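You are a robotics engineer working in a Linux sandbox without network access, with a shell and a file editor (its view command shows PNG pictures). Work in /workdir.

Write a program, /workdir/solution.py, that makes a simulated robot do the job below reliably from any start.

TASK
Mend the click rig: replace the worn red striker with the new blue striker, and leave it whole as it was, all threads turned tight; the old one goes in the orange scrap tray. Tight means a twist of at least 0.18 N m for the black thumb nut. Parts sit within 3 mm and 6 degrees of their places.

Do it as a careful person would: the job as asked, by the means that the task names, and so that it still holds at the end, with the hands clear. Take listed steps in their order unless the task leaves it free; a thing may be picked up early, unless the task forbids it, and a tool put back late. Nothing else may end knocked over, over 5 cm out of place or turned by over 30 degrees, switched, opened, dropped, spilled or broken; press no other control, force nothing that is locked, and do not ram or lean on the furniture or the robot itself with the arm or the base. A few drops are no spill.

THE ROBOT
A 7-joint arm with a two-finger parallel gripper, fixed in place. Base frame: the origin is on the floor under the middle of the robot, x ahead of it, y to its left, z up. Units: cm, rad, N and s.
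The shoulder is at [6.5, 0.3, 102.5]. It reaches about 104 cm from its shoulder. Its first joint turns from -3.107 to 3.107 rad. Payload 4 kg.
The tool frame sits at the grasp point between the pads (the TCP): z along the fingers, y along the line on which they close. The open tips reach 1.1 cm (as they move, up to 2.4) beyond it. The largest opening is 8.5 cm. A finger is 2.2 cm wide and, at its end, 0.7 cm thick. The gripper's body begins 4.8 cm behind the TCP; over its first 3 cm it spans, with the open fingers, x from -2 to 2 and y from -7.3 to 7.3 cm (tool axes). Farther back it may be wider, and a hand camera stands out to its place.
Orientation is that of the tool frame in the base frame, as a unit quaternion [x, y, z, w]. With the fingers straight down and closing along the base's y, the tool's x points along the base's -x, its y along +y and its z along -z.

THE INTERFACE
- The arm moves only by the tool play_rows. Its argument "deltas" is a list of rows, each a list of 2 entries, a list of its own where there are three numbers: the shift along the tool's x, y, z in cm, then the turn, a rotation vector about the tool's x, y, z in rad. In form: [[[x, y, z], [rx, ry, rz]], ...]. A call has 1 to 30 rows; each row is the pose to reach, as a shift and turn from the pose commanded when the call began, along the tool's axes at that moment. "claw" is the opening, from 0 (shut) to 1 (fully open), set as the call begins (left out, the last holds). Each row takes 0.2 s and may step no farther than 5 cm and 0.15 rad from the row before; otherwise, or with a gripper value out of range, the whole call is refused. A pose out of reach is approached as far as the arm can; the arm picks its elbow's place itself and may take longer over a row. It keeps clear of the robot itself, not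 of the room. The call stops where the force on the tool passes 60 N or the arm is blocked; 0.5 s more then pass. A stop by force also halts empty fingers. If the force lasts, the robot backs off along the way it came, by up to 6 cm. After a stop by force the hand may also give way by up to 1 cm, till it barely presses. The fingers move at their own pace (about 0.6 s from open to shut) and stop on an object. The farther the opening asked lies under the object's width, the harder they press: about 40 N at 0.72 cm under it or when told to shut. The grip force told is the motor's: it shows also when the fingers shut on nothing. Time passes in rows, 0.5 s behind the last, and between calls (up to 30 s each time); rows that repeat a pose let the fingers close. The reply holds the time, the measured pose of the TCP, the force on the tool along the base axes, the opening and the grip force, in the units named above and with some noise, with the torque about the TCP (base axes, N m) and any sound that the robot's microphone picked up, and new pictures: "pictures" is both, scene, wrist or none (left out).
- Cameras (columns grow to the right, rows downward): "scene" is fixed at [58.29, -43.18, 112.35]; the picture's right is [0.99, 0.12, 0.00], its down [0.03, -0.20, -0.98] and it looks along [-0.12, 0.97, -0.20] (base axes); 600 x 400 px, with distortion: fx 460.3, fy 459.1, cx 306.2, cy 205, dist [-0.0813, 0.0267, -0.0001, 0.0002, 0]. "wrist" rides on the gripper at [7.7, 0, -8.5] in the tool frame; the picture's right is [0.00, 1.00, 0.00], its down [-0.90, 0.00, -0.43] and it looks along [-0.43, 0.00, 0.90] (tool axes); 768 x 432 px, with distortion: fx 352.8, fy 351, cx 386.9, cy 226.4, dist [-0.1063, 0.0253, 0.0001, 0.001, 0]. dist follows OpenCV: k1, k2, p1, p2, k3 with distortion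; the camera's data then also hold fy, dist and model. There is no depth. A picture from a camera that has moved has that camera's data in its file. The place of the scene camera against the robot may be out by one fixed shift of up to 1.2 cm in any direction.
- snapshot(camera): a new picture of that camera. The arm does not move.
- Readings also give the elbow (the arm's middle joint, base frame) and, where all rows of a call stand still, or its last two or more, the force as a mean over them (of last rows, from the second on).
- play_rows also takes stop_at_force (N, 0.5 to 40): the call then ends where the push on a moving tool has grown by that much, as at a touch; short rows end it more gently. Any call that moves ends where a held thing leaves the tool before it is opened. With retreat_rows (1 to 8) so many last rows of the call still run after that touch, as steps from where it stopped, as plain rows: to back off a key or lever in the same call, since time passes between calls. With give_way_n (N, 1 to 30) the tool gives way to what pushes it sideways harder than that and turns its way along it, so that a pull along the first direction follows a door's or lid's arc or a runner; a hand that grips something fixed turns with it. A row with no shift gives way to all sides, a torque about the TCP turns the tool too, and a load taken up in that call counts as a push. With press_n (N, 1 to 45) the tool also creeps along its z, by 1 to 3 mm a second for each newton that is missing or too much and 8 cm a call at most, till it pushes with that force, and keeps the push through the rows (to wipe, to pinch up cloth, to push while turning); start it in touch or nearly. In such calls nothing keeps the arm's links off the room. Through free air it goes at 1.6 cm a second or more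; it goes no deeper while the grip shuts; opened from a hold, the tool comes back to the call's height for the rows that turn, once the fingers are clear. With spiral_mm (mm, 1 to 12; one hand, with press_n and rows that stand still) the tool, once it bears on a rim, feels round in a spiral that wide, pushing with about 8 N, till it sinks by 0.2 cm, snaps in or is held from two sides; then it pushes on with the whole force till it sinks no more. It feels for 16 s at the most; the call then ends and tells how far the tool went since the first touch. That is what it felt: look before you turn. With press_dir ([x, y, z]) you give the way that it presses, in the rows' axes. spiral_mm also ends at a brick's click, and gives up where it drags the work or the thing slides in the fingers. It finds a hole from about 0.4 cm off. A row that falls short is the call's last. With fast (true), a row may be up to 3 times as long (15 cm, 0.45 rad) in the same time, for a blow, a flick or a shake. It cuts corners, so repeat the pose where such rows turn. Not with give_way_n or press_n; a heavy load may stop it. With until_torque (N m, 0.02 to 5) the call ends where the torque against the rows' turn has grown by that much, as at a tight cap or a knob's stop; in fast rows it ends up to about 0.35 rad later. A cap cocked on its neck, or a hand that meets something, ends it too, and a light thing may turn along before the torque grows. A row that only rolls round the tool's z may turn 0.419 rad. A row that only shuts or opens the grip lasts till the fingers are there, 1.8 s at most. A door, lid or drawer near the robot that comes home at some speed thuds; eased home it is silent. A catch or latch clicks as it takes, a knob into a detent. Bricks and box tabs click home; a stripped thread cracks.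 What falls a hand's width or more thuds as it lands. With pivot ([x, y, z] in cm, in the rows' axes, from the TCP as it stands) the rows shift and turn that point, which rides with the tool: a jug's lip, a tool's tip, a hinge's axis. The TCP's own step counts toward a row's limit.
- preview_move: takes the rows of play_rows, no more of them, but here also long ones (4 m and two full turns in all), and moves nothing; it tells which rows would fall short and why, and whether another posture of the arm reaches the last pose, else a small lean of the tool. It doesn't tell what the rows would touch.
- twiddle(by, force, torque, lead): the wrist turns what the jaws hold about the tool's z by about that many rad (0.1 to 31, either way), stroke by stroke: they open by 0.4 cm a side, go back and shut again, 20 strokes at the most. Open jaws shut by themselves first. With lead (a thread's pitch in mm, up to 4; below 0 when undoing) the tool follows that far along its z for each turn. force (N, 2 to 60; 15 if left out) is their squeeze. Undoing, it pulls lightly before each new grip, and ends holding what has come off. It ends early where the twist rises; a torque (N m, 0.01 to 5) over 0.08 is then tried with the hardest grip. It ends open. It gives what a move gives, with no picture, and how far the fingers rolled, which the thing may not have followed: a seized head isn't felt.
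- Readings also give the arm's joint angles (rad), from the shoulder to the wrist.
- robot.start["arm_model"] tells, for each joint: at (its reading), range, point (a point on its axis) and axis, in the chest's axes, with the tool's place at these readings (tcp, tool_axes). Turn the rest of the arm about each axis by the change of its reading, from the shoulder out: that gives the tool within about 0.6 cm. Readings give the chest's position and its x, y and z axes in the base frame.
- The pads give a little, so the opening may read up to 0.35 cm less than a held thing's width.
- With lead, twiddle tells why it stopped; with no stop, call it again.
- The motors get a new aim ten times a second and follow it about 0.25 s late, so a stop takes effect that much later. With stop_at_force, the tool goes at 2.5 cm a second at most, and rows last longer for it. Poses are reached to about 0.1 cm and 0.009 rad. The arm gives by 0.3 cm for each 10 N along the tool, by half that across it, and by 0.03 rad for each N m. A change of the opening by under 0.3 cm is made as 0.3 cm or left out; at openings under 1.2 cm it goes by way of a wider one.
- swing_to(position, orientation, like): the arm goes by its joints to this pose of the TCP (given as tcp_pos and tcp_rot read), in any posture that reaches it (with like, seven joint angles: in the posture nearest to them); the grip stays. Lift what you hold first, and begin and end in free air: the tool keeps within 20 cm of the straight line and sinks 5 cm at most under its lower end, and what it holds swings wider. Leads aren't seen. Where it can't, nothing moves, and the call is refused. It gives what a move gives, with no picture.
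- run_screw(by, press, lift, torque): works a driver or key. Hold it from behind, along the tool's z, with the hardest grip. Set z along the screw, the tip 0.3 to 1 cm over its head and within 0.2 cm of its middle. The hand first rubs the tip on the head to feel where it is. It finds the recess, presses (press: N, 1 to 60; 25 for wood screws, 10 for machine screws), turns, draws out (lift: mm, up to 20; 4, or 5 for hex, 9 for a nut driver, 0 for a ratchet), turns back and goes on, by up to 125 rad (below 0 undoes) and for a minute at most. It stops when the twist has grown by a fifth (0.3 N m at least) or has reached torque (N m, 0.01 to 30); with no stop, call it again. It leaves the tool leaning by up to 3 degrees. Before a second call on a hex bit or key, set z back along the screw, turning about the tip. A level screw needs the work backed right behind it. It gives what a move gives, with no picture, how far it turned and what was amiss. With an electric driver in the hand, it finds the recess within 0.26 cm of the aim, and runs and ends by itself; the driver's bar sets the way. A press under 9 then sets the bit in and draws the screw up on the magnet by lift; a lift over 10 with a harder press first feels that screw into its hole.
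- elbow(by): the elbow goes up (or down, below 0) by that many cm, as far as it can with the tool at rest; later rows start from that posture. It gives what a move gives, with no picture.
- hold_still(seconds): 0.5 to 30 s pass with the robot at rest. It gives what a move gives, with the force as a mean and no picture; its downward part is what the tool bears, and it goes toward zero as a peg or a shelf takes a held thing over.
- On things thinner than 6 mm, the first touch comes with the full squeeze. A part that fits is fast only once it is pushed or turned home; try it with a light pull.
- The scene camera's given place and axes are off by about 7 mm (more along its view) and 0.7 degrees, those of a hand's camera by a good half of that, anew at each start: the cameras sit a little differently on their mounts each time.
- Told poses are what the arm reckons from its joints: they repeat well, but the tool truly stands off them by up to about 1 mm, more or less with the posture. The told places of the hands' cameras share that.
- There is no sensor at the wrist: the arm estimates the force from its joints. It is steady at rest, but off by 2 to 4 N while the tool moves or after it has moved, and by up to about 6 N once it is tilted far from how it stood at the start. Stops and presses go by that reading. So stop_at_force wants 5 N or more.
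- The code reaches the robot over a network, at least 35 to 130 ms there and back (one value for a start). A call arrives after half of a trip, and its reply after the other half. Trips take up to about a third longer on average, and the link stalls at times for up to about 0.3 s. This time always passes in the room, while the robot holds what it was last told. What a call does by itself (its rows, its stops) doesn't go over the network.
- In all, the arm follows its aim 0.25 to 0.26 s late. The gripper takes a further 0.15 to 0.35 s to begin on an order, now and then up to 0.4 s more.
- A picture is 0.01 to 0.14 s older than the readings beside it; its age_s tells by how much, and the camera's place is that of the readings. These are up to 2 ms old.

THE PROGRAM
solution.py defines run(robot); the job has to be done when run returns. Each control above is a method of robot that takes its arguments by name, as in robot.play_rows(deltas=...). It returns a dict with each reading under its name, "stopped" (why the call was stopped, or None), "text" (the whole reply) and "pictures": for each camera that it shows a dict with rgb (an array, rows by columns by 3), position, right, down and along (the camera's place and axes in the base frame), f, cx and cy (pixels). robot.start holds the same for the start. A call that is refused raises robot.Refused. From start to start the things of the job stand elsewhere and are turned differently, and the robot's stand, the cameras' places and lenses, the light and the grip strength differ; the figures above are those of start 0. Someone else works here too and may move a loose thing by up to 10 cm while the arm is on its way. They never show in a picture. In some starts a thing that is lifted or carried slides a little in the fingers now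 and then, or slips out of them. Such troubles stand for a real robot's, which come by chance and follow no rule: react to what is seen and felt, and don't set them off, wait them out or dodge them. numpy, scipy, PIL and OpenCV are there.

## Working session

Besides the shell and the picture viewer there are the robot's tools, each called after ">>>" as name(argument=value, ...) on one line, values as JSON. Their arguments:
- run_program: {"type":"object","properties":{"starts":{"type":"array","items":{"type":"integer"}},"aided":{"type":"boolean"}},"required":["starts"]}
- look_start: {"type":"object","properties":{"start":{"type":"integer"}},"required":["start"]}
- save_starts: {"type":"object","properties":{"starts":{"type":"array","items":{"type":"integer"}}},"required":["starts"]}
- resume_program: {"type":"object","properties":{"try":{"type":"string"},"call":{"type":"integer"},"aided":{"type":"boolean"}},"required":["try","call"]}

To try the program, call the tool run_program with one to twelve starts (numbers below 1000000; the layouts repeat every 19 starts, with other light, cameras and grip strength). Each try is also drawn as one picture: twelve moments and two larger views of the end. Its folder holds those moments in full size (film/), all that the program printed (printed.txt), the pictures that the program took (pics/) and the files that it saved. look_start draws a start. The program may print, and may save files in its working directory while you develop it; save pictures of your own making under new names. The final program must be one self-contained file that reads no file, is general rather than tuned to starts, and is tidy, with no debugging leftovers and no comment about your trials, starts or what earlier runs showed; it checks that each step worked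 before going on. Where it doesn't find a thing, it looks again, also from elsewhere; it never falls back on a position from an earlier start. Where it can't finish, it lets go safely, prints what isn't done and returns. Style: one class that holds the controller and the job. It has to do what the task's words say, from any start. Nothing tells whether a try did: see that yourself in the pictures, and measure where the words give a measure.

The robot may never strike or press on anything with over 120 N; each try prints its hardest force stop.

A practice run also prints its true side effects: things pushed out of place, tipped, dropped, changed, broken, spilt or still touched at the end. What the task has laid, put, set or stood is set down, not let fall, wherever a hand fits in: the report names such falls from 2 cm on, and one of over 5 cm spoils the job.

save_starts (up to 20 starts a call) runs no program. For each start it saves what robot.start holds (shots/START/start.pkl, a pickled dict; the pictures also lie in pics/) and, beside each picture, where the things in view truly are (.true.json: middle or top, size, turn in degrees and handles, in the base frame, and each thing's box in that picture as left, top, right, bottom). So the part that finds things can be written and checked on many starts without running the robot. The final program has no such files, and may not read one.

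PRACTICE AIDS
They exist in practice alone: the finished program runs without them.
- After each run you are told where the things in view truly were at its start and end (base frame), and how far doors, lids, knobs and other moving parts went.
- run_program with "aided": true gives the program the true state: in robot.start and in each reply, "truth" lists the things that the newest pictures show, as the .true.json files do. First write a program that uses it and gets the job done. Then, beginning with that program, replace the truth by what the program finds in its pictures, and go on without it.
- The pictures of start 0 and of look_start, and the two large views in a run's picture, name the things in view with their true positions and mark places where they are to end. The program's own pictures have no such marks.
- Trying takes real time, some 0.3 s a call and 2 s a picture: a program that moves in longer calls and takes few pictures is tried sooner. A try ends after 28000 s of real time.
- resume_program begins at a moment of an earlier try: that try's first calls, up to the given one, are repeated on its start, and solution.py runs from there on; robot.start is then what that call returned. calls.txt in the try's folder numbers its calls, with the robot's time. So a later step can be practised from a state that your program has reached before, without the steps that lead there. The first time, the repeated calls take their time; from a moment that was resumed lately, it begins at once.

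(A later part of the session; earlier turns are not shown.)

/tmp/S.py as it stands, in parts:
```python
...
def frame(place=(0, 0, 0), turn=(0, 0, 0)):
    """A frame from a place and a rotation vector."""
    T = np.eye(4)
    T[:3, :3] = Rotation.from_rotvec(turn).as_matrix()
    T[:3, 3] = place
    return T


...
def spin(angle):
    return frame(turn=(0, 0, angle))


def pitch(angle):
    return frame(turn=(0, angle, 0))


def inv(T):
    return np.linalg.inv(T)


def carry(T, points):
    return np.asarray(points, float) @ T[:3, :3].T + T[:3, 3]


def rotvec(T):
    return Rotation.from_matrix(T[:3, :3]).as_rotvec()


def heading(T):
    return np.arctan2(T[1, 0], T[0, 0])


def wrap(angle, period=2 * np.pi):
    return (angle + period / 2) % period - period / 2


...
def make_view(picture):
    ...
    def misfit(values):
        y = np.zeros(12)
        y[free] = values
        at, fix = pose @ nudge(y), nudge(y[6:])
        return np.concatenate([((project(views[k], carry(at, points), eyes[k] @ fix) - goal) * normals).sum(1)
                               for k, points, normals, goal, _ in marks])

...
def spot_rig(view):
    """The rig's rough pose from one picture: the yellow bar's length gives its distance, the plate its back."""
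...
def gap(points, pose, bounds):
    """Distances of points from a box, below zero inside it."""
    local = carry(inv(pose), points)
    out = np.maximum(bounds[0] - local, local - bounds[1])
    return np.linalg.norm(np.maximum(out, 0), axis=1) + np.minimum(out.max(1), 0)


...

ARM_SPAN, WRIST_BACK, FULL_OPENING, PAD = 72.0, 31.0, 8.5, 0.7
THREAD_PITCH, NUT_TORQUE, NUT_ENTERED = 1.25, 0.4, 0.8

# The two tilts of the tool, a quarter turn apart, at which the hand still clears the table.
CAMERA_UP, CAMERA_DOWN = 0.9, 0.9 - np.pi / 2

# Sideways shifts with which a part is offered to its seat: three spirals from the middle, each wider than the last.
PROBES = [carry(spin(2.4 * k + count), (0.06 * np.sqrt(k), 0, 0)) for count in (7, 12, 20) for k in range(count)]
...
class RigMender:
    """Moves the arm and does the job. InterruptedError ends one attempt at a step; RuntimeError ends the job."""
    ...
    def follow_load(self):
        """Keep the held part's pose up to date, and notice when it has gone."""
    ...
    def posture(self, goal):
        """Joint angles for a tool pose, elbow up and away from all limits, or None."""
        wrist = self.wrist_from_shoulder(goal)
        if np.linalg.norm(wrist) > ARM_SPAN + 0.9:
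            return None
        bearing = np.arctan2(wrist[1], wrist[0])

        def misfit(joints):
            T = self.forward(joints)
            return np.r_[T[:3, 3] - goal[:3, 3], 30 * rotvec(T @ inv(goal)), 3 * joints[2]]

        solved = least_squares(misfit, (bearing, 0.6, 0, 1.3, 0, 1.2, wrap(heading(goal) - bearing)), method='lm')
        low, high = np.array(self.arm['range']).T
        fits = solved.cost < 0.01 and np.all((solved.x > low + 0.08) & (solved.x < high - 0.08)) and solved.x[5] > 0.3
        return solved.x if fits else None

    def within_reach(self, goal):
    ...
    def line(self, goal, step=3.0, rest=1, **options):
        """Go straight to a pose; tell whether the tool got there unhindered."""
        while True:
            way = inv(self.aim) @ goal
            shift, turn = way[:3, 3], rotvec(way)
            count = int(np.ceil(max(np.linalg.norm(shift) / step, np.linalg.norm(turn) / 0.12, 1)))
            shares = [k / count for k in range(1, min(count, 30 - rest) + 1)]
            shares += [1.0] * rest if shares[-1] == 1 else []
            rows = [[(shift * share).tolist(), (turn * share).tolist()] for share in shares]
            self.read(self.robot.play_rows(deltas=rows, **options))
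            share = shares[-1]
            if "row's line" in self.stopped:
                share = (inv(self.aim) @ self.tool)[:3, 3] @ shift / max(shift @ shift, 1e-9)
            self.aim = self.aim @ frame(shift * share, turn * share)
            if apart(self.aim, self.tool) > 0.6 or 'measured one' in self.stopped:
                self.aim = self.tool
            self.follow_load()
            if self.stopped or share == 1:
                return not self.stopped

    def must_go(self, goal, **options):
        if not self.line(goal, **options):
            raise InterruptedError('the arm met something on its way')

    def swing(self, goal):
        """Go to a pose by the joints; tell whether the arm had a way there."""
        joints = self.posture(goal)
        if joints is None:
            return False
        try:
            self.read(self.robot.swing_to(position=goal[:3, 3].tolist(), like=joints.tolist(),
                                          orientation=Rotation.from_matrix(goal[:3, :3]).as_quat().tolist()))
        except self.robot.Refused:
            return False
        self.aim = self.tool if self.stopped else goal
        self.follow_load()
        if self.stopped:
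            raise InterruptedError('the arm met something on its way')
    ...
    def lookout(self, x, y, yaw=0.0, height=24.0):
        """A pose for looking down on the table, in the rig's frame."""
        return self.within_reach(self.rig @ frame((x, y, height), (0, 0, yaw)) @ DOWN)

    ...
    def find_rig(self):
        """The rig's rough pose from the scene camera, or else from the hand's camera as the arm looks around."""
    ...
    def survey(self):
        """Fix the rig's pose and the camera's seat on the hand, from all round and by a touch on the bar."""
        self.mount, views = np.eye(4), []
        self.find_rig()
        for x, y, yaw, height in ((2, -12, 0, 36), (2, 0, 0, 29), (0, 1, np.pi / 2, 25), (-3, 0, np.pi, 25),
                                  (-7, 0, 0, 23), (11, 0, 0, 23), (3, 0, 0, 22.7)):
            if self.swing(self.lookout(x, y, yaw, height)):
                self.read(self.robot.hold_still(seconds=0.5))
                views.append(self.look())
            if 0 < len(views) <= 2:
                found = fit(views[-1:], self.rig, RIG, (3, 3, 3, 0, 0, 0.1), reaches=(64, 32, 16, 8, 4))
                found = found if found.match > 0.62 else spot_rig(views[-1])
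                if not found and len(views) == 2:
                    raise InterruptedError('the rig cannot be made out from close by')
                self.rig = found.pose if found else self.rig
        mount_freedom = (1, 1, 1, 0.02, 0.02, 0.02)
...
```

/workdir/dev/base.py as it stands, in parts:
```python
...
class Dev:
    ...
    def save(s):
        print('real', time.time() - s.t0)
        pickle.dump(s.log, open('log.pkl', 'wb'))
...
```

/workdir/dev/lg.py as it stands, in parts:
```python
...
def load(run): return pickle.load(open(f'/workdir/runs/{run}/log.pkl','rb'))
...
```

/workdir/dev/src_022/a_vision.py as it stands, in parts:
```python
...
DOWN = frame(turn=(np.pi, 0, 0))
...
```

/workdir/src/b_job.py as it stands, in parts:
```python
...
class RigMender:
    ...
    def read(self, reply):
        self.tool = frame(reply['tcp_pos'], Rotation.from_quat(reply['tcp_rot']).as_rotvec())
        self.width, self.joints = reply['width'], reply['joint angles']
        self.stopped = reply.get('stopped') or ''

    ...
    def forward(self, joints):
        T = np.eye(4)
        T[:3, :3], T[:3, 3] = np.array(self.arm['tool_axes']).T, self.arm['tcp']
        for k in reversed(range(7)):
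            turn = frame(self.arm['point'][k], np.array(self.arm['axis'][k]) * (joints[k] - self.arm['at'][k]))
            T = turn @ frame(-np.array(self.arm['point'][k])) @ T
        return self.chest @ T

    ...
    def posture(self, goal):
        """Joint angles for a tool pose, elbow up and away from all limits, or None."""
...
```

```bash
cd /workdir && cat > dev/head.py <<'E'
import sys, pickle, glob; sys.path.insert(0,'/tmp')
from S import *
HEAD=np.array([(-5,8,149.3),(5,25,156)])
def links(m,q):
    pts=[]; T=np.eye(4)
    for k in range(6):
        pts.append(carry(m.chest@T,m.arm['point'][k]))
        p=np.array(m.arm['point'][k]); T=T@frame(p,np.array(m.arm['axis'][k])*(q[k]-m.arm['at'][k]))@frame(-p)
    return pts
def clear(m,q):
    p=links(m,q); return gap(np.linspace(p[3],p[5],12),np.eye(4),HEAD).min()
if __name__=='__main__':
  s=pickle.load(open('shots/607/start.pkl','rb')); m=RigMender(SimpleNamespace(start=s))
  print(np.round(links(m,s['joint angles']),1))
  for q in (s['joint angles'],[1.401, 0.155, 0.162, 1.229, -0.017, 1.758, 1.517],[1.395, 0.169, 0.175, 1.222, -0.016, 1.749, 1.414]): print('607',clear(m,q))
  out=[]
  for d in glob.glob('shots/*'):
    t=pickle.load(open(d+'/start.pkl','rb')); mm=RigMender(SimpleNamespace(start=t)); out.append((round(clear(mm,t['joint angles']),1),d[6:]))
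  print(sorted(out)[:22])
  dev=[]
  for f in sorted(glob.glob('runs/*/log.pkl')):
    try: log,_=pickle.load(open(f,'rb'))
    except Exception: continue
    if 'arm_model' not in log[0][2]: continue
    mm=RigMender(SimpleNamespace(start=log[0][2]))
    c=[(round(clear(mm,r['joint angles']),1),k) for k,(n,kw,r) in enumerate(log) if n in('swing_to','play_rows','twiddle')]
    sw=[(k,kw,r) for k,(n,kw,r) in enumerate(log) if n=='swing_to']
    dev+=[np.abs(np.array(kw['like'])-r['joint angles']).max() for k,kw,r in sw if 'like' in kw]
    c0=clear(mm,log[0][2]['joint angles'])
    if c and (min(c)[0]<13 or c0<9):
        k,kw,r=sw[0]
        mid=min(clear(mm,q) for q in np.linspace(log[0][2]['joint angles'],r['joint angles'],20))
        print(f.split('/')[1],'start',round(c0,1),'first swing',round(mid,1),'later',sorted(c)[:2],np.round(log[min(c)[1]][2]['joint angles'][:4],2))
  print(np.percentile(dev,(50,90,99,100)))
E
python3 dev/head.py
```

```text
[[ 6.000e+00  0.000e+00  8.960e+01]
 [ 6.500e+00 -1.000e-01  1.025e+02]
 [ 7.500e+00  2.000e+00  1.234e+02]
 [ 7.300e+00  4.400e+00  1.443e+02]
 [ 1.290e+01  2.410e+01  1.485e+02]
 [ 1.600e+01  3.400e+01  1.506e+02]]
607 5.4736568132434344
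607 5.8916257813792825
607 6.099715453733456
[(np.float64(2.3), '10'), (np.float64(3.3), '8'), (np.float64(4.4), '120'), (np.float64(4.6), '2'), (np.float64(5.2), '138'), (np.float64(5.3), '18'), (np.float64(5.4), '118'), (np.float64(5.5), '607'), (np.float64(5.6), '110'), (np.float64(5.6), '119'), (np.float64(5.6), '12'), (np.float64(5.6), '125'), (np.float64(5.7), '113'), (np.float64(5.9), '122'), (np.float64(6.2), '129'), (np.float64(6.5), '100'), (np.float64(7.0), '101'), (np.float64(7.2), '132'), (np.float64(7.2), '139'), (np.float64(7.3), '123'), (np.float64(7.7), '13'), (np.float64(7.8), '126')]
011_start100 start 6.5 first swing 6.5 later [(np.float64(8.1), 146), (np.float64(8.1), 147)] [ 1.48  0.37 -0.04  1.62]
011_start104 start 14.0 first swing 14.0 later [(np.float64(10.8), 214), (np.float64(10.9), 152)] [0.94 0.29 0.01 1.75]
011_start109 start 35.2 first swing 9.9 later [(np.float64(11.3), 154), (np.float64(11.3), 216)] [0.22 0.14 0.04 1.94]
011_start115 start 11.9 first swing 11.9 later [(np.float64(12.2), 152), (np.float64(12.4), 202)] [-0.07  0.13  0.03  1.95]
011_start118 start 5.4 first swing 5.4 later [(np.float64(8.1), 146), (np.float64(8.1), 147)] [ 1.48  0.37 -0.04  1.63]
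011_start122 start 5.9 first swing 5.9 later [(np.float64(10.8), 152), (np.float64(10.8), 202)] [0.93 0.29 0.   1.75]
011_start128 start 14.9 first swing 14.2 later [(np.float64(9.9), 254), (np.float64(9.9), 255)] [ 0.08 -0.05  0.16  1.93]
013_start190 start 23.0 first swing 7.5 later [(np.float64(10.8), 156), (np.float64(10.9), 207)] [ 0.92  0.29 -0.    1.75]
013_start192 start 9.1 first swing 9.1 later [(np.float64(10.8), 218), (np.float64(10.9), 207)] [0.93 0.29 0.01 1.74]
013_start194 start 5.7 first swing 5.7 later [(np.float64(8.0), 213), (np.float64(8.0), 220)] [ 1.51  0.38 -0.    1.62]
013_start195 start 6.1 first swing 6.1 later [(np.float64(8.0), 213), (np.float64(8.1), 209)] [1.52 0.37 0.   1.62]
013_start196 start 14.1 first swing 14.1 later [(np.float64(10.8), 174), (np.float64(10.8), 225)] [ 0.92  0.29 -0.    1.75]
013_start197 start 6.8 first swing 6.8 later [(np.float64(8.9), 261), (np.float64(9.0), 199)] [0.94 0.22 0.   1.84]
013_start202 start 12.0 first swing 12.0 later [(np.float64(10.3), 156), (np.float64(10.4), 218)] [1.06 0.31 0.02 1.71]
013_start208 start 5.5 first swing 5.5 later [(np.float64(8.1), 209), (np.float64(8.1), 213)] [ 1.46  0.36 -0.01  1.59]
014_start305 start 23.6 first swing 19.0 later [(np.float64(12.2), 156), (np.float64(12.3), 208)] [-0.07  0.13  0.03  1.95]
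014_start313 start 9.6 first swing 9.6 later [(np.float64(10.8), 156), (np.float64(10.8), 219)] [0.92 0.29 0.01 1.75]
014_start314 start 6.9 first swing 6.9 later [(np.float64(12.1), 254), (np.float64(12.2), 257)] [0.8  0.3  0.01 1.68]
014_start315 start 8.2 first swing 8.2 later [(np.float64(10.8), 156), (np.float64(10.8), 219)] [ 0.92  0.29 -0.01  1.75]
014_start317 start 8.0 first swing 8.0 later [(np.float64(10.7), 222), (np.float64(10.8), 160)] [0.94 0.29 0.02 1.75]
014_start318 start 15.4 first swing 14.3 later [(np.float64(11.4), 156), (np.float64(11.4), 208)] [0.23 0.15 0.05 1.94]
014_start319 start 8.6 first swing 8.6 later [(np.float64(8.3), 239), (np.float64(8.3), 240)] [ 1.07  0.22 -0.02  1.62]
014_start321 start 5.9 first swing 5.9 later [(np.float64(15.8), 160), (np.float64(15.8), 177)] [0.71 0.39 0.04 1.59]
014_start322 start 7.0 first swing 7.0 later [(np.float64(8.0), 210), (np.float64(8.0), 214)] [1.48 0.36 0.02 1.59]
014_start340 start 7.3 first swing 7.3 later [(np.float64(15.7), 219), (np.float64(15.9), 156)] [0.71 0.39 0.04 1.59]
016_start313 start 18.8 first swing 18.8 later [(np.float64(5.8), 238), (np.float64(5.8), 245)] [ 1.58  0.21 -0.06  2.13]
017_start313 start 18.8 first swing 18.8 later [(np.float64(8.8), 190), (np.float64(8.8), 193)] [ 0.92  0.21 -0.02  1.82]
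018_start100 start 6.5 first swing 6.5 later [(np.float64(6.5), 316), (np.float64(6.5), 317)] [ 1.62  0.28 -0.04  1.54]
018_start101 start 7.0 first swing 7.0 later [(np.float64(8.2), 73), (np.float64(8.2), 76)] [0.9  0.16 0.04 1.88]
018_start102 start 8.3 first swing 8.3 later [(np.float64(12.0), 59), (np.float64(12.3), 49)] [1.08 0.39 0.04 1.61]
018_start103 start 9.9 first swing 9.9 later [(np.float64(8.3), 516), (np.float64(8.3), 517)] [ 1.07  0.22 -0.02  1.62]
018_start104 start 14.0 first swing 14.0 later [(np.float64(8.3), 127), (np.float64(8.3), 128)] [ 1.08  0.22 -0.02  1.63]
018_start105 start 12.1 first swing 12.1 later [(np.float64(12.3), 104), (np.float64(12.4), 177)] [0.82 0.31 0.02 1.71]
018_start106 start 24.7 first swing 7.9 later [(np.float64(12.2), 74), (np.float64(12.5), 64)] [1.06 0.39 0.02 1.6 ]
018_start107 start 16.6 first swing 14.3 later [(np.float64(8.6), 69), (np.float64(8.6), 70)] [ 1.16  0.26 -0.06  1.57]
018_start108 start 33.2 first swing 16.3 later [(np.float64(12.0), 59), (np.float64(12.2), 49)] [1.08 0.39 0.04 1.6 ]
018_start109 start 35.2 first swing 9.9 later [(np.float64(9.8), 147), (np.float64(9.8), 148)] [ 0.38  0.08 -0.    1.8 ]
018_start110 start 5.6 first swing 5.6 later [(np.float64(11.0), 57), (np.float64(11.0), 58)] [0.78 0.26 0.03 1.58]
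020_start418 start 4.8 first swing 4.8 later [(np.float64(12.4), 279), (np.float64(12.5), 282)] [ 0.99  0.37 -0.02  1.58]
020_start420 start 23.7 first swing 8.2 later [(np.float64(12.2), 294), (np.float64(12.4), 286)] [1.06 0.39 0.02 1.59]
020_start422 start 9.3 first swing 9.3 later [(np.float64(8.9), 308), (np.float64(8.9), 311)] [ 1.58  0.44 -0.03  1.47]
020_start423 start 6.0 first swing 6.0 later [(np.float64(8.9), 59), (np.float64(8.9), 282)] [ 1.6   0.44 -0.06  1.52]
020_start424 start 6.7 first swing 6.7 later [(np.float64(12.3), 299), (np.float64(12.3), 310)] [ 0.99  0.37 -0.02  1.59]
020_start425 start 15.7 first swing 15.7 later [(np.float64(12.4), 290), (np.float64(12.5), 279)] [1.06 0.4  0.02 1.58]
020_start426 start 12.0 first swing 12.0 later [(np.float64(8.3), 259), (np.float64(8.3), 260)] [ 1.08  0.22 -0.01  1.62]
020_start427 start 6.0 first swing 6.0 later [(np.float64(12.3), 290), (np.float64(12.5), 279)] [1.06 0.39 0.02 1.59]
020_start430 start 24.1 first swing 15.0 later [(np.float64(11.2), 255), (np.float64(11.2), 258)] [0.56 0.22 0.04 1.8 ]
020_start433 start 7.5 first swing 7.5 later [(np.float64(12.5), 302), (np.float64(12.5), 305)] [ 0.99  0.37 -0.02  1.58]
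022_start513 start 23.1 first swing 16.2 later [(np.float64(12.4), 294), (np.float64(12.5), 297)] [ 0.98  0.37 -0.03  1.59]
022_start517 start 5.3 first swing 5.3 later [(np.float64(8.9), 290), (np.float64(8.9), 293)] [ 1.58  0.44 -0.03  1.47]
022_start523 start 6.2 first swing 6.2 later [(np.float64(11.8), 245), (np.float64(11.9), 248)] [0.82 0.3  0.03 1.69]
022_start525 start 6.2 first swing 6.2 later [(np.float64(11.2), 241), (np.float64(11.2), 244)] [0.56 0.21 0.03 1.81]
022_start527 start 9.2 first swing 9.2 later [(np.float64(12.3), 245), (np.float64(12.3), 248)] [-0.38  0.1   0.06  1.94]
022_start531 start 12.0 first swing 12.0 later [(np.float64(8.8), 265), (np.float64(8.8), 268)] [ 1.59  0.44 -0.01  1.48]
[0.019      0.04       0.06444    1.65194865]
```

```bash
cd /workdir && cat > dev/pmast.py <<'E'

def run(robot):
    m = RigMender(robot)
    def go(q, say=False):
        T = m.forward(q)
        try:
            r = robot.swing_to(position=T[:3, 3].tolist(), like=list(q), orientation=Rotation.from_matrix(T[:3, :3]).as_quat().tolist())
        except robot.Refused as e:
            print('refused', np.round(q, 2), e); return True
        m.read(r)
        leant = [l for l in r['text'].split('\n') if 'leant' in l]
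        if say or leant or r['stopped']: print(np.round(q, 2), r['joint angles'], r['stopped'], leant)
        return not r['stopped']
    q = np.array(m.joints); q[0] -= 0.9
    if not go(q, True): return
    if not go(m.posture(frame((42, -13.5, 118), (0, 0, -np.pi / 2)) @ DOWN)): return
    for goal in [[-0.75,1.0,-1.3,1.3,-0.8,1.85,0.75],[-1.3,1.1,-1.5,1.3,-0.77,1.85,0.88]]:
        for q in np.linspace(m.joints, goal, 5)[1:]:
            if not go(q): return
        robot.hold_still(seconds=0.5)
        robot.snapshot(camera='wrist')
E
cat src/a_vision.py src/b_job.py dev/pmast.py > solution.py
```

```text
(no output)
```

>>> run_program(starts=[607,10,8,100,138], aided=true)

```text
start 607: the program ran to its end; ended at 50 s after 14 calls; force stops 0; side effects: none; picture: runs/029_start607/film.png
truly, at the start (base frame, cm): new blue striker middle [48.5, 63.0, 79.0], turned 0.0 degrees; blue striker middle [28.1, 59.0, 82.4], turned 0.0 degrees; orange buffer middle [24.9, 59.0, 85.5], turned 0.0 degrees; white coil block middle [26.5, 59.0, 87.7], turned 0.0 degrees; yellow clamp bar middle [26.5, 59.0, 89.3], turned 0.0 degrees; black thumb nut middle [17.7, 59.0, 90.4], turned 0.0 degrees; black thumb nut middle [35.3, 59.0, 90.4], turned 0.0 degrees; worn red striker middle [24.9, 59.0, 82.4], turned 0.0 degrees; orange scrap tray top [0.5, 63.0, 75.4], turned 0.0 degrees
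truly, at the end (base frame, cm): new blue striker middle [48.5, 63.0, 79.0], turned 0.0 degrees; blue striker middle [28.1, 59.0, 82.4], turned 0.0 degrees; orange buffer middle [24.9, 59.0, 85.5], turned 0.0 degrees; white coil block middle [26.5, 59.0, 87.7], turned 0.0 degrees; yellow clamp bar middle [26.5, 59.0, 89.3], turned 0.0 degrees; black thumb nut middle [17.7, 59.0, 90.4], turned 0.0 degrees; black thumb nut middle [35.3, 59.0, 90.4], turned 0.0 degrees; worn red striker middle [24.9, 59.0, 82.4], turned 0.0 degrees; orange scrap tray top [0.5, 63.0, 75.4], turned 0.0 degrees
[ 0.5   0.11  0.14  1.26 -0.02  1.77  1.87] [0.571, 0.105, 0.222, 1.267, -0.023, 1.772, 1.88] None []

start 10: the program ran to its end; ended at 50 s after 14 calls; force stops 0; side effects: none; picture: runs/029_start10/film.png
truly, at the start (base frame, cm): new blue striker middle [64.7, 31.5, 79.0], turned -45.0 degrees; blue striker middle [47.4, 43.1, 82.4], turned -45.0 degrees; orange buffer middle [45.2, 45.3, 85.5], turned -45.0 degrees; orange buffer middle [47.4, 43.1, 85.5], turned -45.0 degrees; white coil block middle [46.3, 44.2, 87.7], turned -45.0 degrees; yellow clamp bar middle [46.3, 44.2, 89.3], turned -45.0 degrees; black thumb nut middle [40.1, 50.4, 90.4], turned -45.0 degrees; black thumb nut middle [52.5, 38.0, 90.4], turned -45.0 degrees; worn red striker middle [45.2, 45.3, 82.4], turned -45.0 degrees; orange scrap tray top [34.6, 58.5, 75.4], turned -125.0 degrees
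truly, at the end (base frame, cm): new blue striker middle [64.7, 31.5, 79.0], turned -45.0 degrees; blue striker middle [47.4, 43.1, 82.4], turned -45.0 degrees; orange buffer middle [45.2, 45.3, 85.5], turned -45.0 degrees; orange buffer middle [47.4, 43.1, 85.5], turned -45.0 degrees; white coil block middle [46.3, 44.2, 87.7], turned -45.0 degrees; yellow clamp bar middle [46.3, 44.2, 89.3], turned -45.0 degrees; black thumb nut middle [40.1, 50.4, 90.4], turned -45.0 degrees; black thumb nut middle [52.5, 38.0, 90.4], turned -45.0 degrees; worn red striker middle [45.2, 45.3, 82.4], turned -45.0 degrees; orange scrap tray top [34.6, 58.5, 75.4], turned -125.0 degrees
[ 0.75  0.16  0.02  1.25 -0.    1.73  1.51] [0.763, 0.154, 0.035, 1.255, -0.003, 1.731, 1.513] None []

start 8: the program ran to its end; ended at 50 s after 14 calls; force stops 0; side effects: none; picture: runs/029_start8/film.png
truly, at the start (base frame, cm): new blue striker middle [71.8, 17.3, 79.0], turned -45.0 degrees; blue striker middle [54.5, 28.9, 82.4], turned -45.0 degrees; orange buffer middle [54.5, 28.9, 85.5], turned -45.0 degrees; white coil block middle [53.4, 30.1, 87.7], turned -45.0 degrees; yellow clamp bar middle [53.4, 30.1, 89.3], turned -45.0 degrees; black thumb nut middle [47.2, 36.3, 90.4], turned -45.0 degrees; black thumb nut middle [59.6, 23.8, 90.4], turned -45.0 degrees; worn red striker middle [52.3, 31.2, 82.4], turned -45.0 degrees; orange scrap tray top [37.8, 51.3, 75.4], turned -45.0 degrees
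truly, at the end (base frame, cm): new blue striker middle [71.8, 17.3, 79.0], turned -45.0 degrees; blue striker middle [54.5, 28.9, 82.4], turned -45.0 degrees; orange buffer middle [52.3, 31.2, 85.5], turned -45.0 degrees; orange buffer middle [54.5, 28.9, 85.5], turned -45.0 degrees; white coil block middle [53.4, 30.1, 87.7], turned -45.0 degrees; yellow clamp bar middle [53.4, 30.1, 89.3], turned -45.0 degrees; black thumb nut middle [47.2, 36.3, 90.4], turned -45.0 degrees; black thumb nut middle [59.6, 23.8, 90.4], turned -45.0 degrees; worn red striker middle [52.3, 31.2, 82.4], turned -45.0 degrees; orange scrap tray top [37.8, 51.3, 75.4], turned -45.0 degrees
truly, parts that move: left mouse button turns from 0 (shut) to 1 (open) degrees: -0 at the start, -0 to -0 on the way, -0 at the end; yellow speed button slides from 0 (shut) to 1 (open) mm: -0 at the start, -0 to -0 on the way, -0 at the end; right mouse button turns from 0 (shut) to 1 (open) degrees: -0 at the start, -0 to -0 on the way, -0 at the end
[ 0.63  0.14  0.04  1.25 -0.01  1.75  1.65] [0.637, 0.138, 0.051, 1.251, -0.007, 1.754, 1.655] None []

start 100: the program ran to its end; ended at 48 s after 14 calls; force stops 0; side effects: none; picture: runs/029_start100/film.png
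truly, at the start (base frame, cm): new blue striker middle [48.5, 63.0, 79.0], turned 0.0 degrees; blue striker middle [28.1, 59.0, 82.4], turned 0.0 degrees; orange buffer middle [24.9, 59.0, 85.5], turned 0.0 degrees; orange buffer middle [28.1, 59.0, 85.5], turned 0.0 degrees; white coil block middle [26.5, 59.0, 87.7], turned 0.0 degrees; yellow clamp bar middle [26.5, 59.0, 89.3], turned 0.0 degrees; black thumb nut middle [17.7, 59.0, 90.4], turned 0.0 degrees; black thumb nut middle [35.3, 59.0, 90.4], turned 0.0 degrees; worn red striker middle [24.9, 59.0, 82.4], turned 0.0 degrees; orange scrap tray top [0.5, 63.0, 75.4], turned 0.0 degrees
truly, at the end (base frame, cm): new blue striker middle [48.5, 63.0, 79.0], turned 0.0 degrees; blue striker middle [28.1, 59.0, 82.4], turned 0.0 degrees; orange buffer middle [24.9, 59.0, 85.5], turned 0.0 degrees; orange buffer middle [28.1, 59.0, 85.5], turned 0.0 degrees; white coil block middle [26.5, 59.0, 87.7], turned 0.0 degrees; yellow clamp bar middle [26.5, 59.0, 89.3], turned 0.0 degrees; black thumb nut middle [17.7, 59.0, 90.4], turned 0.0 degrees; black thumb nut middle [35.3, 59.0, 90.4], turned 0.0 degrees; worn red striker middle [24.9, 59.0, 82.4], turned 0.0 degrees; orange scrap tray top [0.5, 63.0, 75.4], turned 0.0 degrees
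truly, parts that move: right mouse button turns from 0 (shut) to 1 (open) degrees: -0 at the start, -0 to -0 on the way, -0 at the end; left mouse button turns from 0 (shut) to 1 (open) degrees: -0 at the start, -0 to -0 on the way, -0 at the end
[ 0.37  0.47 -1.33  1.28  0.46  1.73  0.64] [0.38, 0.445, -1.283, 1.278, 0.431, 1.717, 0.67] None []

start 138: the program ran to its end; ended at 50 s after 14 calls; force stops 0; side effects: none; picture: runs/029_start138/film.png
truly, at the start (base frame, cm): new blue striker middle [48.5, 63.0, 79.0], turned 0.0 degrees; blue striker middle [28.1, 59.0, 82.4], turned 0.0 degrees; orange buffer middle [24.9, 59.0, 85.5], turned 0.0 degrees; orange buffer middle [28.1, 59.0, 85.5], turned 0.0 degrees; white coil block middle [26.5, 59.0, 87.7], turned 0.0 degrees; yellow clamp bar middle [26.5, 59.0, 89.3], turned 0.0 degrees; black thumb nut middle [17.7, 59.0, 90.4], turned 0.0 degrees; black thumb nut middle [35.3, 59.0, 90.4], turned 0.0 degrees; worn red striker middle [24.9, 59.0, 82.4], turned 0.0 degrees; orange scrap tray top [0.5, 63.0, 75.4], turned 0.0 degrees
truly, at the end (base frame, cm): new blue striker middle [48.5, 63.0, 79.0], turned 0.0 degrees; blue striker middle [28.1, 59.0, 82.4], turned 0.0 degrees; orange buffer middle [24.9, 59.0, 85.5], turned 0.0 degrees; orange buffer middle [28.1, 59.0, 85.5], turned 0.0 degrees; white coil block middle [26.5, 59.0, 87.7], turned 0.0 degrees; yellow clamp bar middle [26.5, 59.0, 89.3], turned 0.0 degrees; black thumb nut middle [17.7, 59.0, 90.4], turned 0.0 degrees; black thumb nut middle [35.3, 59.0, 90.4], turned 0.0 degrees; worn red striker middle [24.9, 59.0, 82.4], turned 0.0 degrees; orange scrap tray top [0.5, 63.0, 75.4], turned 0.0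 degrees
[ 0.54  0.11  0.11  1.27 -0.01  1.76  1.81] [0.616, 0.113, 0.211, 1.274, -0.028, 1.758, 1.829] None []
```

```bash
cd /workdir && cp dev/final_023.py solution.py && python3 - <<'E'
from PIL import Image, ImageDraw
import glob
im=Image.new('RGB',(1500,620))
for k,n in enumerate((607,10,8,100,138)):
    fs=sorted(glob.glob(f'runs/029_start{n}/pics/*wrist.png'))[-2:]
    for j,f in enumerate(fs):
        a=Image.open(f).crop((0,20,300,330)); ImageDraw.Draw(a).text((3,3),str(n),fill=(255,255,0)); im.paste(a,(300*k,310*j))
im.save('dev/vmast.png')
E
```

```text
(no output)
```

View /workdir/dev/vmast.png

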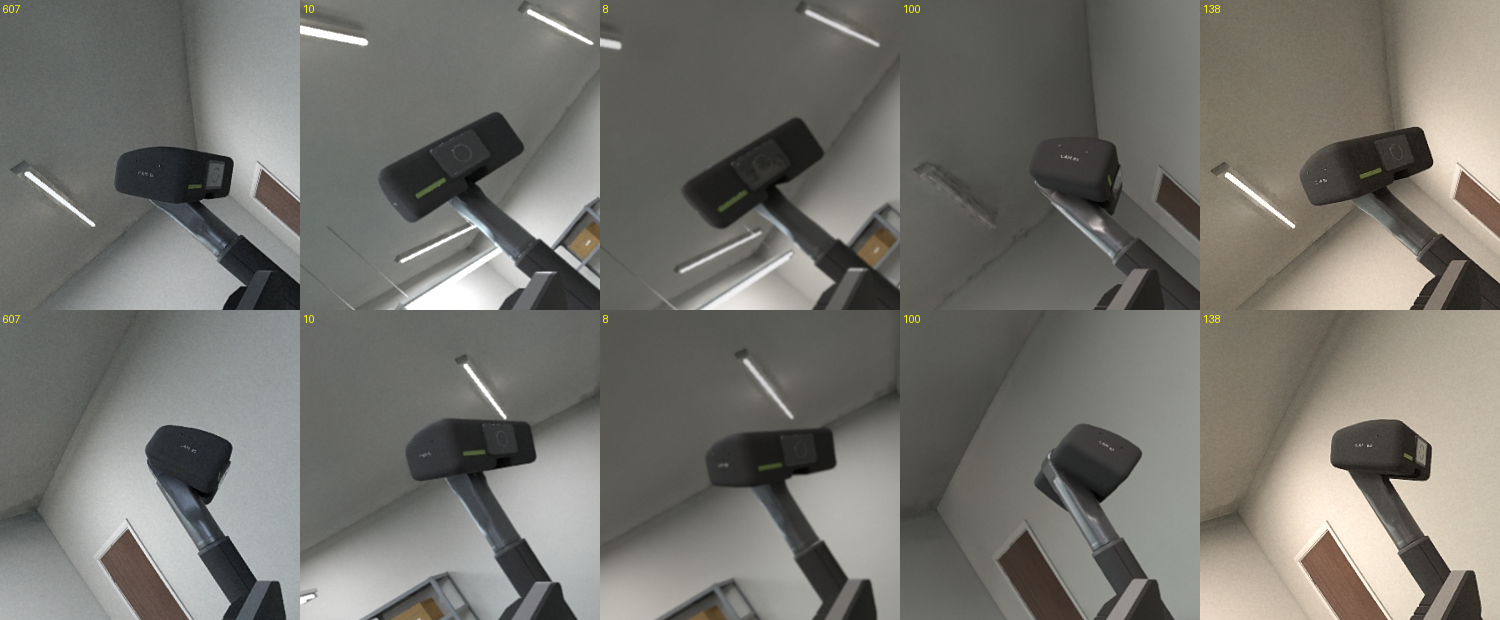

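```bash
cd /workdir && cp -r src dev/src_023 && python3 - <<'E'
p='src/b_job.py'; t=open(p).read()
def rep(a,b):
    global t
    assert t.count(a)==1,(t.count(a),a)
    t=t.replace(a,b)
rep("""ARM_SPAN, WRIST_BACK, FULL_OPENING, PAD = 72.0, 31.0, 8.5, 0.7
""","""ARM_SPAN, UPPER_ARM, WRIST_BACK, FULL_OPENING, PAD = 72.0, 42.1, 31.0, 8.5, 0.7
""")
rep("""# The two tilts of the tool,""","""# The room that the robot's own head may take up on its mast, and a first joint's angle that keeps the arm off it.
OWN_HEAD, FRONT = np.array([(-19, 10, 147.5), (7, 30, 160)]), 0.55

# The two tilts of the tool,""")
rep('''"""Joint angles for a tool pose, elbow up and away from all limits, or None."""''',
    '''"""Joint angles for a tool pose, elbow up, away from all limits and from the robot's own head; or None."""''')
rep("""        return solved.x if fits else None
""","""        elbow = self.shoulder + carry(spin(solved.x[0]) @ pitch(solved.x[1]), [(0, 0, UPPER_ARM)])
        return solved.x if fits and gap(elbow, np.eye(4), OWN_HEAD)[0] > 5.4 else None
""")
rep("""            raise InterruptedError('the arm met something on its way')

    def swing(self, goal):
        \"\"\"Go to a pose by the joints; tell whether the arm had a way there.\"\"\"
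        joints = self.posture(goal)
        if joints is None:
            return False
        try:
""","""            raise InterruptedError(f'a move was cut short: {self.stopped}')

    def swing_in(self, joints, goal):
        \"\"\"Go by the joints to a pose in this posture; tell whether the arm had a way there.\"\"\"
        try:
""")
rep("""        self.follow_load()
        if self.stopped:
            raise InterruptedError('the arm met something on its way')
        return True
""","""        self.follow_load()
        return True

    def face_front(self, joints):
        \"\"\"Take up this posture turned to the front, if its elbow is on the side of the robot's own head.\"\"\"
        if joints is not None and joints[0] > FRONT and joints[1] > 0:
            joints = np.r_[FRONT, joints[1:]]
            self.swing_in(joints, self.forward(joints))

    def swing(self, goal):
        \"\"\"Go to a pose by the joints, elbow up; tell whether the arm had a way there.\"\"\"
        joints = self.posture(goal)
        if joints is None or not self.swing_in(joints, goal):
            return False
        why = self.stopped
        if "robot's body" in why:
            self.face_front(self.joints)
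        if why:
            raise InterruptedError(f'a swing was cut short: {why}')
        return True
""")
rep("""        self.find_rig()
        for x, y, yaw, height in ((2, -12, 0, 36), (2, 0, 0, 29), (0, 1, np.pi / 2, 25), (-3, 0, np.pi, 25),
                                  (-7, 0, 0, 23), (11, 0, 0, 23), (3, 0, 0, 22.7)):
            if self.swing(self.lookout(x, y, yaw, height)):
""","""        self.face_front(self.joints)
        self.find_rig()
        self.face_front(self.posture(self.lookout(*SURVEY[0])))
        for place in SURVEY:
            if self.swing(self.lookout(*place)):
""")
rep("""# Sideways shifts with which""","""# From where the rig is first looked at: x, y, yaw and height of the tool in the rig's frame.
SURVEY = [(2, -12, 0, 36), (2, 0, 0, 29), (0, 1, np.pi / 2, 25), (-3, 0, np.pi, 25),
          (-7, 0, 0, 23), (11, 0, 0, 23), (3, 0, 0, 22.7)]

# Sideways shifts with which""")
open(p,'w').write(t)
E
dev/build.sh final; awk 'length>120' solution.py; cp solution.py /tmp/S.py
cat > dev/head2.py <<'E'
import sys, pickle, glob, json; sys.path.insert(0,'/tmp')
from S import *
import importlib.util
sp=importlib.util.spec_from_file_location('O','/workdir/dev/final_023.py'); O=importlib.util.module_from_spec(sp); sp.loader.exec_module(O)
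seen=set()
for n in range(19):
    s=pickle.load(open(f'shots/{n}/start.pkl','rb')); m=RigMender(SimpleNamespace(start=s)); o=O.RigMender(SimpleNamespace(start=s))
    f=spot_rig(make_view(s['pictures']['scene']))
    if not f: print(n,'no rig'); continue
    m.rig=f.pose
    lost=lambda P: m.posture(P) is None and o.posture(P) is not None
    print(n, m.rig[:3,3].round(), 'survey lost',[k for k,p in enumerate(SURVEY) if lost(m.lookout(*p))],
      'grid lost',[(x,y) for y in (-17,-6,6) for x in (-24,-8,8,24) if lost(m.lookout(x,y,height=29))],
      'spots lost',[(x,y) for x,y in ((-24,-11.5),(18,-11.5),(0,-18.5),(0,-11.5),(-15,-11.5),(-26,4),(-24,-18.5),(-15,-18.5)) if lost(m.lookout(x+2,y,height=24)) or lost(m.lookout(x,y,height=22.7))],
      'end', lost(m.lookout(0,-10,height=28)), 'j', np.round(m.posture(m.lookout(*SURVEY[0]))[:2],2))
E
python3 dev/head2.py
```

```text
1343 solution.py
0 [54. 27. 76.] survey lost [] grid lost [] spots lost [] end False j [0.4  0.31]
1 [ 52. -20.  75.] survey lost [] grid lost [] spots lost [] end False j [-0.58  0.23]
2 [54. 31. 76.] survey lost [] grid lost [] spots lost [] end False j [0.47 0.35]
3 [ 65. -23.  75.] survey lost [] grid lost [] spots lost [] end False j [-0.49  0.53]
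4 [25. 59. 75.] survey lost [] grid lost [(-24, -17)] spots lost [(-24, -18.5), (-15, -18.5)] end False j [1.16 0.51]
5 [27. 60. 75.] survey lost [] grid lost [(-24, -17)] spots lost [(-24, -18.5), (-15, -18.5)] end False j [1.12 0.54]
6 [53. 30. 76.] survey lost [] grid lost [] spots lost [] end False j [0.46 0.33]
7 [52. 31. 74.] survey lost [] grid lost [] spots lost [] end False j [0.49 0.31]
8 [54. 31. 76.] survey lost [] grid lost [] spots lost [] end False j [0.48 0.35]
9 [53. 30. 75.] survey lost [] grid lost [] spots lost [] end False j [0.47 0.32]
10 [49. 45. 76.] survey lost [] grid lost [] spots lost [] end False j [0.77 0.46]
11 [53. 29. 77.] survey lost [] grid lost [] spots lost [] end False j [0.45 0.33]
12 [50. 33. 75.] survey lost [] grid lost [] spots lost [] end False j [0.55 0.29]
13 [53. 30. 76.] survey lost [] grid lost [] spots lost [] end False j [0.47 0.32]
14 [ 57. -13.  77.] survey lost [] grid lost [] spots lost [] end False j [-0.38  0.25]
15 [53. 30. 75.] survey lost [] grid lost [] spots lost [] end False j [0.46 0.31]
16 [ 35. -56.  77.] survey lost [] grid lost [] spots lost [] end False j [-1.21  0.54]
17 [65. 26. 75.] survey lost [] grid lost [] spots lost [] end False j [0.31 0.58]
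18 [25. 57. 75.] survey lost [] grid lost [(-24, -17), (-8, -17)] spots lost [(-24, -18.5), (-15, -18.5)] end False j [1.13 0.46]
```

```bash
cd /workdir && python3 - <<'E'
p='src/b_job.py'; t=open(p).read()
def rep(a,b):
    global t
    assert t.count(a)==1,(t.count(a),a)
    t=t.replace(a,b)
rep('''"""Joint angles for a tool pose, elbow up, away from all limits and from the robot's own head; or None."""''',
    '''"""Joint angles for a tool pose, away from all limits, the elbow as upright as the robot's head allows."""''')
rep("""        elbow = self.shoulder + carry(spin(solved.x[0]) @ pitch(solved.x[1]), [(0, 0, UPPER_ARM)])
        return solved.x if fits and gap(elbow, np.eye(4), OWN_HEAD)[0] > 5.4 else None
""","""        return solved.x if fits else None
""")
rep("""            return np.r_[T[:3, 3] - goal[:3, 3], 30 * rotvec(T @ inv(goal)), 3 * joints[2]]
""","""            elbow = self.shoulder + carry(spin(joints[0]) @ pitch(joints[1]), [(0, 0, UPPER_ARM)])
            crowding = np.maximum(5.5 - gap(elbow, np.eye(4), OWN_HEAD), 0)
            return np.r_[T[:3, 3] - goal[:3, 3], 30 * rotvec(T @ inv(goal)), crowding, 0.1 * joints[2]]
""")
open(p,'w').write(t)
E
dev/build.sh final; awk 'length>120' solution.py; cp solution.py /tmp/S.py
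cat > dev/head3.py <<'E'
import sys, pickle, glob, json, time; sys.path.insert(0,'/tmp')
from S import *
import importlib.util
sp=importlib.util.spec_from_file_location('O','/workdir/dev/final_023.py'); O=importlib.util.module_from_spec(sp); sp.loader.exec_module(O)
rng=np.random.default_rng(0)
for n,rig in ((18,frame((26.5,59,75.4))),(0,frame((53.4,30.1,75.4),(0,0,-np.pi/4))),(14,frame((54,-11.5,75.4),(0,0,-np.pi/2)))):
    s=pickle.load(open(f'shots/{n}/start.pkl','rb')); m=RigMender(SimpleNamespace(start=s)); o=O.RigMender(SimpleNamespace(start=s)); m.rig=rig
    lost=gained=same=none=0; diff=[]; t1=t2=0
    for _ in range(500):
        P=rig@frame((rng.uniform(-30,28),rng.uniform(-22,8),rng.choice([2,10,23,24,29])),(0,0,rng.uniform(-np.pi,np.pi)))@DOWN@pitch(rng.choice([0,0,0,0.4,CAMERA_UP,CAMERA_DOWN]))
        t=time.time(); a=m.posture(P); t1+=time.time()-t; t=time.time(); b=o.posture(P); t2+=time.time()-t
        if a is None and b is None: none+=1
        elif a is None: lost+=1; print('  lost',b.round(2))
        elif b is None: gained+=1
        elif np.abs(a-b).max()<0.01: same+=1
        else: diff.append((b[:3].round(2).tolist(),a[:3].round(2).tolist()))
    print(n,'same',same,'none',none,'lost',lost,'gained',gained,'diff',len(diff),diff[:8],round(t1,1),round(t2,1))
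E
python3 dev/head3.py
```

```text
1344 solution.py
  lost [ 1.07  0.79 -0.    2.12 -1.69  0.6  -0.39]
  lost [1.58 0.17 0.   2.11 0.9  0.42 1.84]
18 same 333 none 150 lost 2 gained 2 diff 13 [([1.88, 0.33, 0.0], [1.68, 0.35, -0.29]), ([1.78, 0.31, 0.0], [1.47, 0.35, -0.44]), ([1.75, 0.31, 0.0], [1.45, 0.34, -0.44]), ([1.3, 0.25, 0.0], [1.18, 0.25, -0.14]), ([1.21, 0.16, 0.0], [1.17, 0.17, -0.04]), ([1.73, 0.31, 0.0], [1.43, 0.34, -0.43]), ([1.46, 0.14, 0.0], [1.68, 0.13, 0.24]), ([1.7, 0.24, -0.0], [2.48, 0.34, 1.03])] 6.8 4.7
0 same 398 none 94 lost 0 gained 0 diff 8 [([1.22, 0.23, 0.0], [1.14, 0.23, -0.1]), ([1.43, 0.27, -0.0], [1.26, 0.28, -0.21]), ([1.18, 0.2, 0.0], [1.1, 0.21, -0.1]), ([1.16, 0.17, 0.0], [1.11, 0.18, -0.06]), ([1.3, 0.19, -0.0], [1.1, 0.2, -0.25]), ([1.11, 0.2, 0.0], [1.1, 0.2, -0.01]), ([1.21, 0.18, 0.0], [1.1, 0.19, -0.13]), ([1.22, 0.16, 0.0], [1.13, 0.17, -0.11])] 8.9 6.2
  lost [-0.92  0.6   0.    2.41 -1.38  0.41  2.82]
  lost [-0.93  0.96 -0.    1.86 -1.99  0.73  2.77]
14 same 392 none 105 lost 2 gained 0 diff 1 [([-0.74, -0.28, 0.0], [-0.69, -0.29, 0.03])] 9.1 6.1
```

```bash
cd /workdir && python3 - <<'E'
p='src/b_job.py'; t=open(p).read()
a=t.index("        def misfit(joints):\n            T = self.forward(joints)"); b=t.index("        low, high = np.array(self.arm['range']).T")
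t=t[:a]+'''        def misfit(joints, lean):
            T = self.forward(joints)
            return np.r_[T[:3, 3] - goal[:3, 3], 30 * rotvec(T @ inv(goal)), 3 * (joints[2] - lean)]

        for lean in (0, -0.3, -0.6, -0.9):
            guess = bearing + lean, 0.6, lean, 1.3, 0, 1.2, wrap(heading(goal) - bearing)
            solved = least_squares(misfit, guess, args=(lean,), method='lm')
            elbow = self.shoulder + carry(spin(solved.x[0]) @ pitch(solved.x[1]), [(0, 0, UPPER_ARM)])
            if gap(elbow, np.eye(4), OWN_HEAD)[0] > 5.4:
                break
'''+t[b:]
open(p,'w').write(t)
E
dev/build.sh final; awk 'length>120' solution.py; cp solution.py /tmp/S.py; python3 dev/head3.py; python3 dev/head2.py | grep -E "^(4|5|18) "; diff dev/final_023.py solution.py
```

```text
1347 solution.py
  lost [ 1.73  0.31  0.    1.5  -0.    1.34 -2.78]
  lost [ 1.6   0.27  0.    1.75 -0.    1.12 -2.8 ]
18 same 335 none 152 lost 2 gained 0 diff 11 [([1.88, 0.33, 0.0], [1.67, 0.35, -0.3]), ([1.78, 0.31, 0.0], [1.37, 0.37, -0.6]), ([1.75, 0.31, 0.0], [1.34, 0.37, -0.6]), ([1.3, 0.25, 0.0], [1.06, 0.26, -0.3]), ([1.21, 0.16, 0.0], [0.94, 0.18, -0.3]), ([1.46, 0.14, 0.0], [1.19, 0.15, -0.3]), ([1.58, 0.17, 0.0], [1.06, 0.22, -0.6]), ([1.7, 0.24, -0.0], [1.24, 0.3, -0.6])] 5.7 5.4
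0 same 399 none 94 lost 0 gained 0 diff 7 [([1.22, 0.23, 0.0], [0.98, 0.25, -0.3]), ([1.43, 0.27, -0.0], [1.19, 0.29, -0.3]), ([1.18, 0.2, 0.0], [0.94, 0.22, -0.3]), ([1.16, 0.17, 0.0], [0.91, 0.19, -0.3]), ([1.3, 0.19, -0.0], [1.05, 0.21, -0.3]), ([1.21, 0.18, 0.0], [0.96, 0.2, -0.3]), ([1.22, 0.16, 0.0], [0.97, 0.18, -0.3])] 6.2 6.0
14 same 394 none 105 lost 0 gained 0 diff 1 [([-0.74, -0.28, 0.0], [-1.66, -0.37, -0.6])] 6.9 6.8
4 [25. 59. 75.] survey lost [] grid lost [] spots lost [] end False j [1.16 0.51]
5 [27. 60. 75.] survey lost [] grid lost [] spots lost [] end False j [1.12 0.54]
18 [25. 57. 75.] survey lost [] grid lost [] spots lost [] end False j [1.13 0.46]
513c513
< ARM_SPAN, WRIST_BACK, FULL_OPENING, PAD = 72.0, 31.0, 8.5, 0.7
---
> ARM_SPAN, UPPER_ARM, WRIST_BACK, FULL_OPENING, PAD = 72.0, 42.1, 31.0, 8.5, 0.7
515a516,518
> # The room that the robot's own head may take up on its mast, and a first joint's angle that keeps the arm off it.
> OWN_HEAD, FRONT = np.array([(-19, 10, 147.5), (7, 30, 160)]), 0.55
> 
518a522,525
> # From where the rig is first looked at: x, y, yaw and height of the tool in the rig's frame.
> SURVEY = [(2, -12, 0, 36), (2, 0, 0, 29), (0, 1, np.pi / 2, 25), (-3, 0, np.pi, 25),
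>           (-7, 0, 0, 23), (11, 0, 0, 23), (3, 0, 0, 22.7)]
> 
589c596
<         """Joint angles for a tool pose, elbow up and away from all limits, or None."""
---
>         """Joint angles for a tool pose, away from all limits, the elbow as upright as the robot's head allows."""
595c602
<         def misfit(joints):
---
>         def misfit(joints, lean):
597c604
<             return np.r_[T[:3, 3] - goal[:3, 3], 30 * rotvec(T @ inv(goal)), 3 * joints[2]]
---
>             return np.r_[T[:3, 3] - goal[:3, 3], 30 * rotvec(T @ inv(goal)), 3 * (joints[2] - lean)]
599c606,611
<         solved = least_squares(misfit, (bearing, 0.6, 0, 1.3, 0, 1.2, wrap(heading(goal) - bearing)), method='lm')
---
>         for lean in (0, -0.3, -0.6, -0.9):
>             guess = bearing + lean, 0.6, lean, 1.3, 0, 1.2, wrap(heading(goal) - bearing)
>             solved = least_squares(misfit, guess, args=(lean,), method='lm')
>             elbow = self.shoulder + carry(spin(solved.x[0]) @ pitch(solved.x[1]), [(0, 0, UPPER_ARM)])
>             if gap(elbow, np.eye(4), OWN_HEAD)[0] > 5.4:
>                 break
632c644
<             raise InterruptedError('the arm met something on its way')
---
>             raise InterruptedError(f'a move was cut short: {self.stopped}')
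634,638c646,647
<     def swing(self, goal):
<         """Go to a pose by the joints; tell whether the arm had a way there."""
<         joints = self.posture(goal)
<         if joints is None:
<             return False
---
>     def swing_in(self, joints, goal):
>         """Go by the joints to a pose in this posture; tell whether the arm had a way there."""
646,647c655,672
<         if self.stopped:
<             raise InterruptedError('the arm met something on its way')
---
>         return True
> 
>     def face_front(self, joints):
>         """Take up this posture turned to the front, if its elbow is on the side of the robot's own head."""
>         if joints is not None and joints[0] > FRONT and joints[1] > 0:
>             joints = np.r_[FRONT, joints[1:]]
>             self.swing_in(joints, self.forward(joints))
> 
>     def swing(self, goal):
>         """Go to a pose by the joints, elbow up; tell whether the arm had a way there."""
>         joints = self.posture(goal)
>         if joints is None or not self.swing_in(joints, goal):
>             return False
>         why = self.stopped
>         if "robot's body" in why:
>             self.face_front(self.joints)
>         if why:
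>             raise InterruptedError(f'a swing was cut short: {why}')
976a1002
>         self.face_front(self.joints)
978,980c1004,1006
<         for x, y, yaw, height in ((2, -12, 0, 36), (2, 0, 0, 29), (0, 1, np.pi / 2, 25), (-3, 0, np.pi, 25),
<                                   (-7, 0, 0, 23), (11, 0, 0, 23), (3, 0, 0, 22.7)):
<             if self.swing(self.lookout(x, y, yaw, height)):
---
>         self.face_front(self.posture(self.lookout(*SURVEY[0])))
>         for place in SURVEY:
>             if self.swing(self.lookout(*place)):
```

>>> save_starts(starts=[1006,1011,1012,1025,1030,1031,1044,1049,1050,1063,1068,1069,1082,1087,1088,1101,1106,1107,1120,1125])

```text
shots/1006: start.pkl, pics/000_scene.true.json, pics/000_wrist.true.json
shots/1011: start.pkl, pics/000_scene.true.json, pics/000_wrist.true.json
shots/1012: start.pkl, pics/000_scene.true.json, pics/000_wrist.true.json
shots/1025: start.pkl, pics/000_scene.true.json, pics/000_wrist.true.json
shots/1030: start.pkl, pics/000_scene.true.json, pics/000_wrist.true.json
shots/1031: start.pkl, pics/000_scene.true.json, pics/000_wrist.true.json
shots/1044: start.pkl, pics/000_scene.true.json, pics/000_wrist.true.json
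shots/1049: start.pkl, pics/000_scene.true.json, pics/000_wrist.true.json
shots/1050: start.pkl, pics/000_scene.true.json, pics/000_wrist.true.json
shots/1063: start.pkl, pics/000_scene.true.json, pics/000_wrist.true.json
shots/1068: start.pkl, pics/000_scene.true.json, pics/000_wrist.true.json
shots/1069: start.pkl, pics/000_scene.true.json, pics/000_wrist.true.json
shots/1082: start.pkl, pics/000_scene.true.json, pics/000_wrist.true.json
shots/1087: start.pkl, pics/000_scene.true.json, pics/000_wrist.true.json
shots/1088: start.pkl, pics/000_scene.true.json, pics/000_wrist.true.json
shots/1101: start.pkl, pics/000_scene.true.json, pics/000_wrist.true.json
shots/1106: start.pkl, pics/000_scene.true.json, pics/000_wrist.true.json
shots/1107: start.pkl, pics/000_scene.true.json, pics/000_wrist.true.json
shots/1120: start.pkl, pics/000_scene.true.json, pics/000_wrist.true.json
shots/1125: start.pkl, pics/000_scene.true.json, pics/000_wrist.true.json
```

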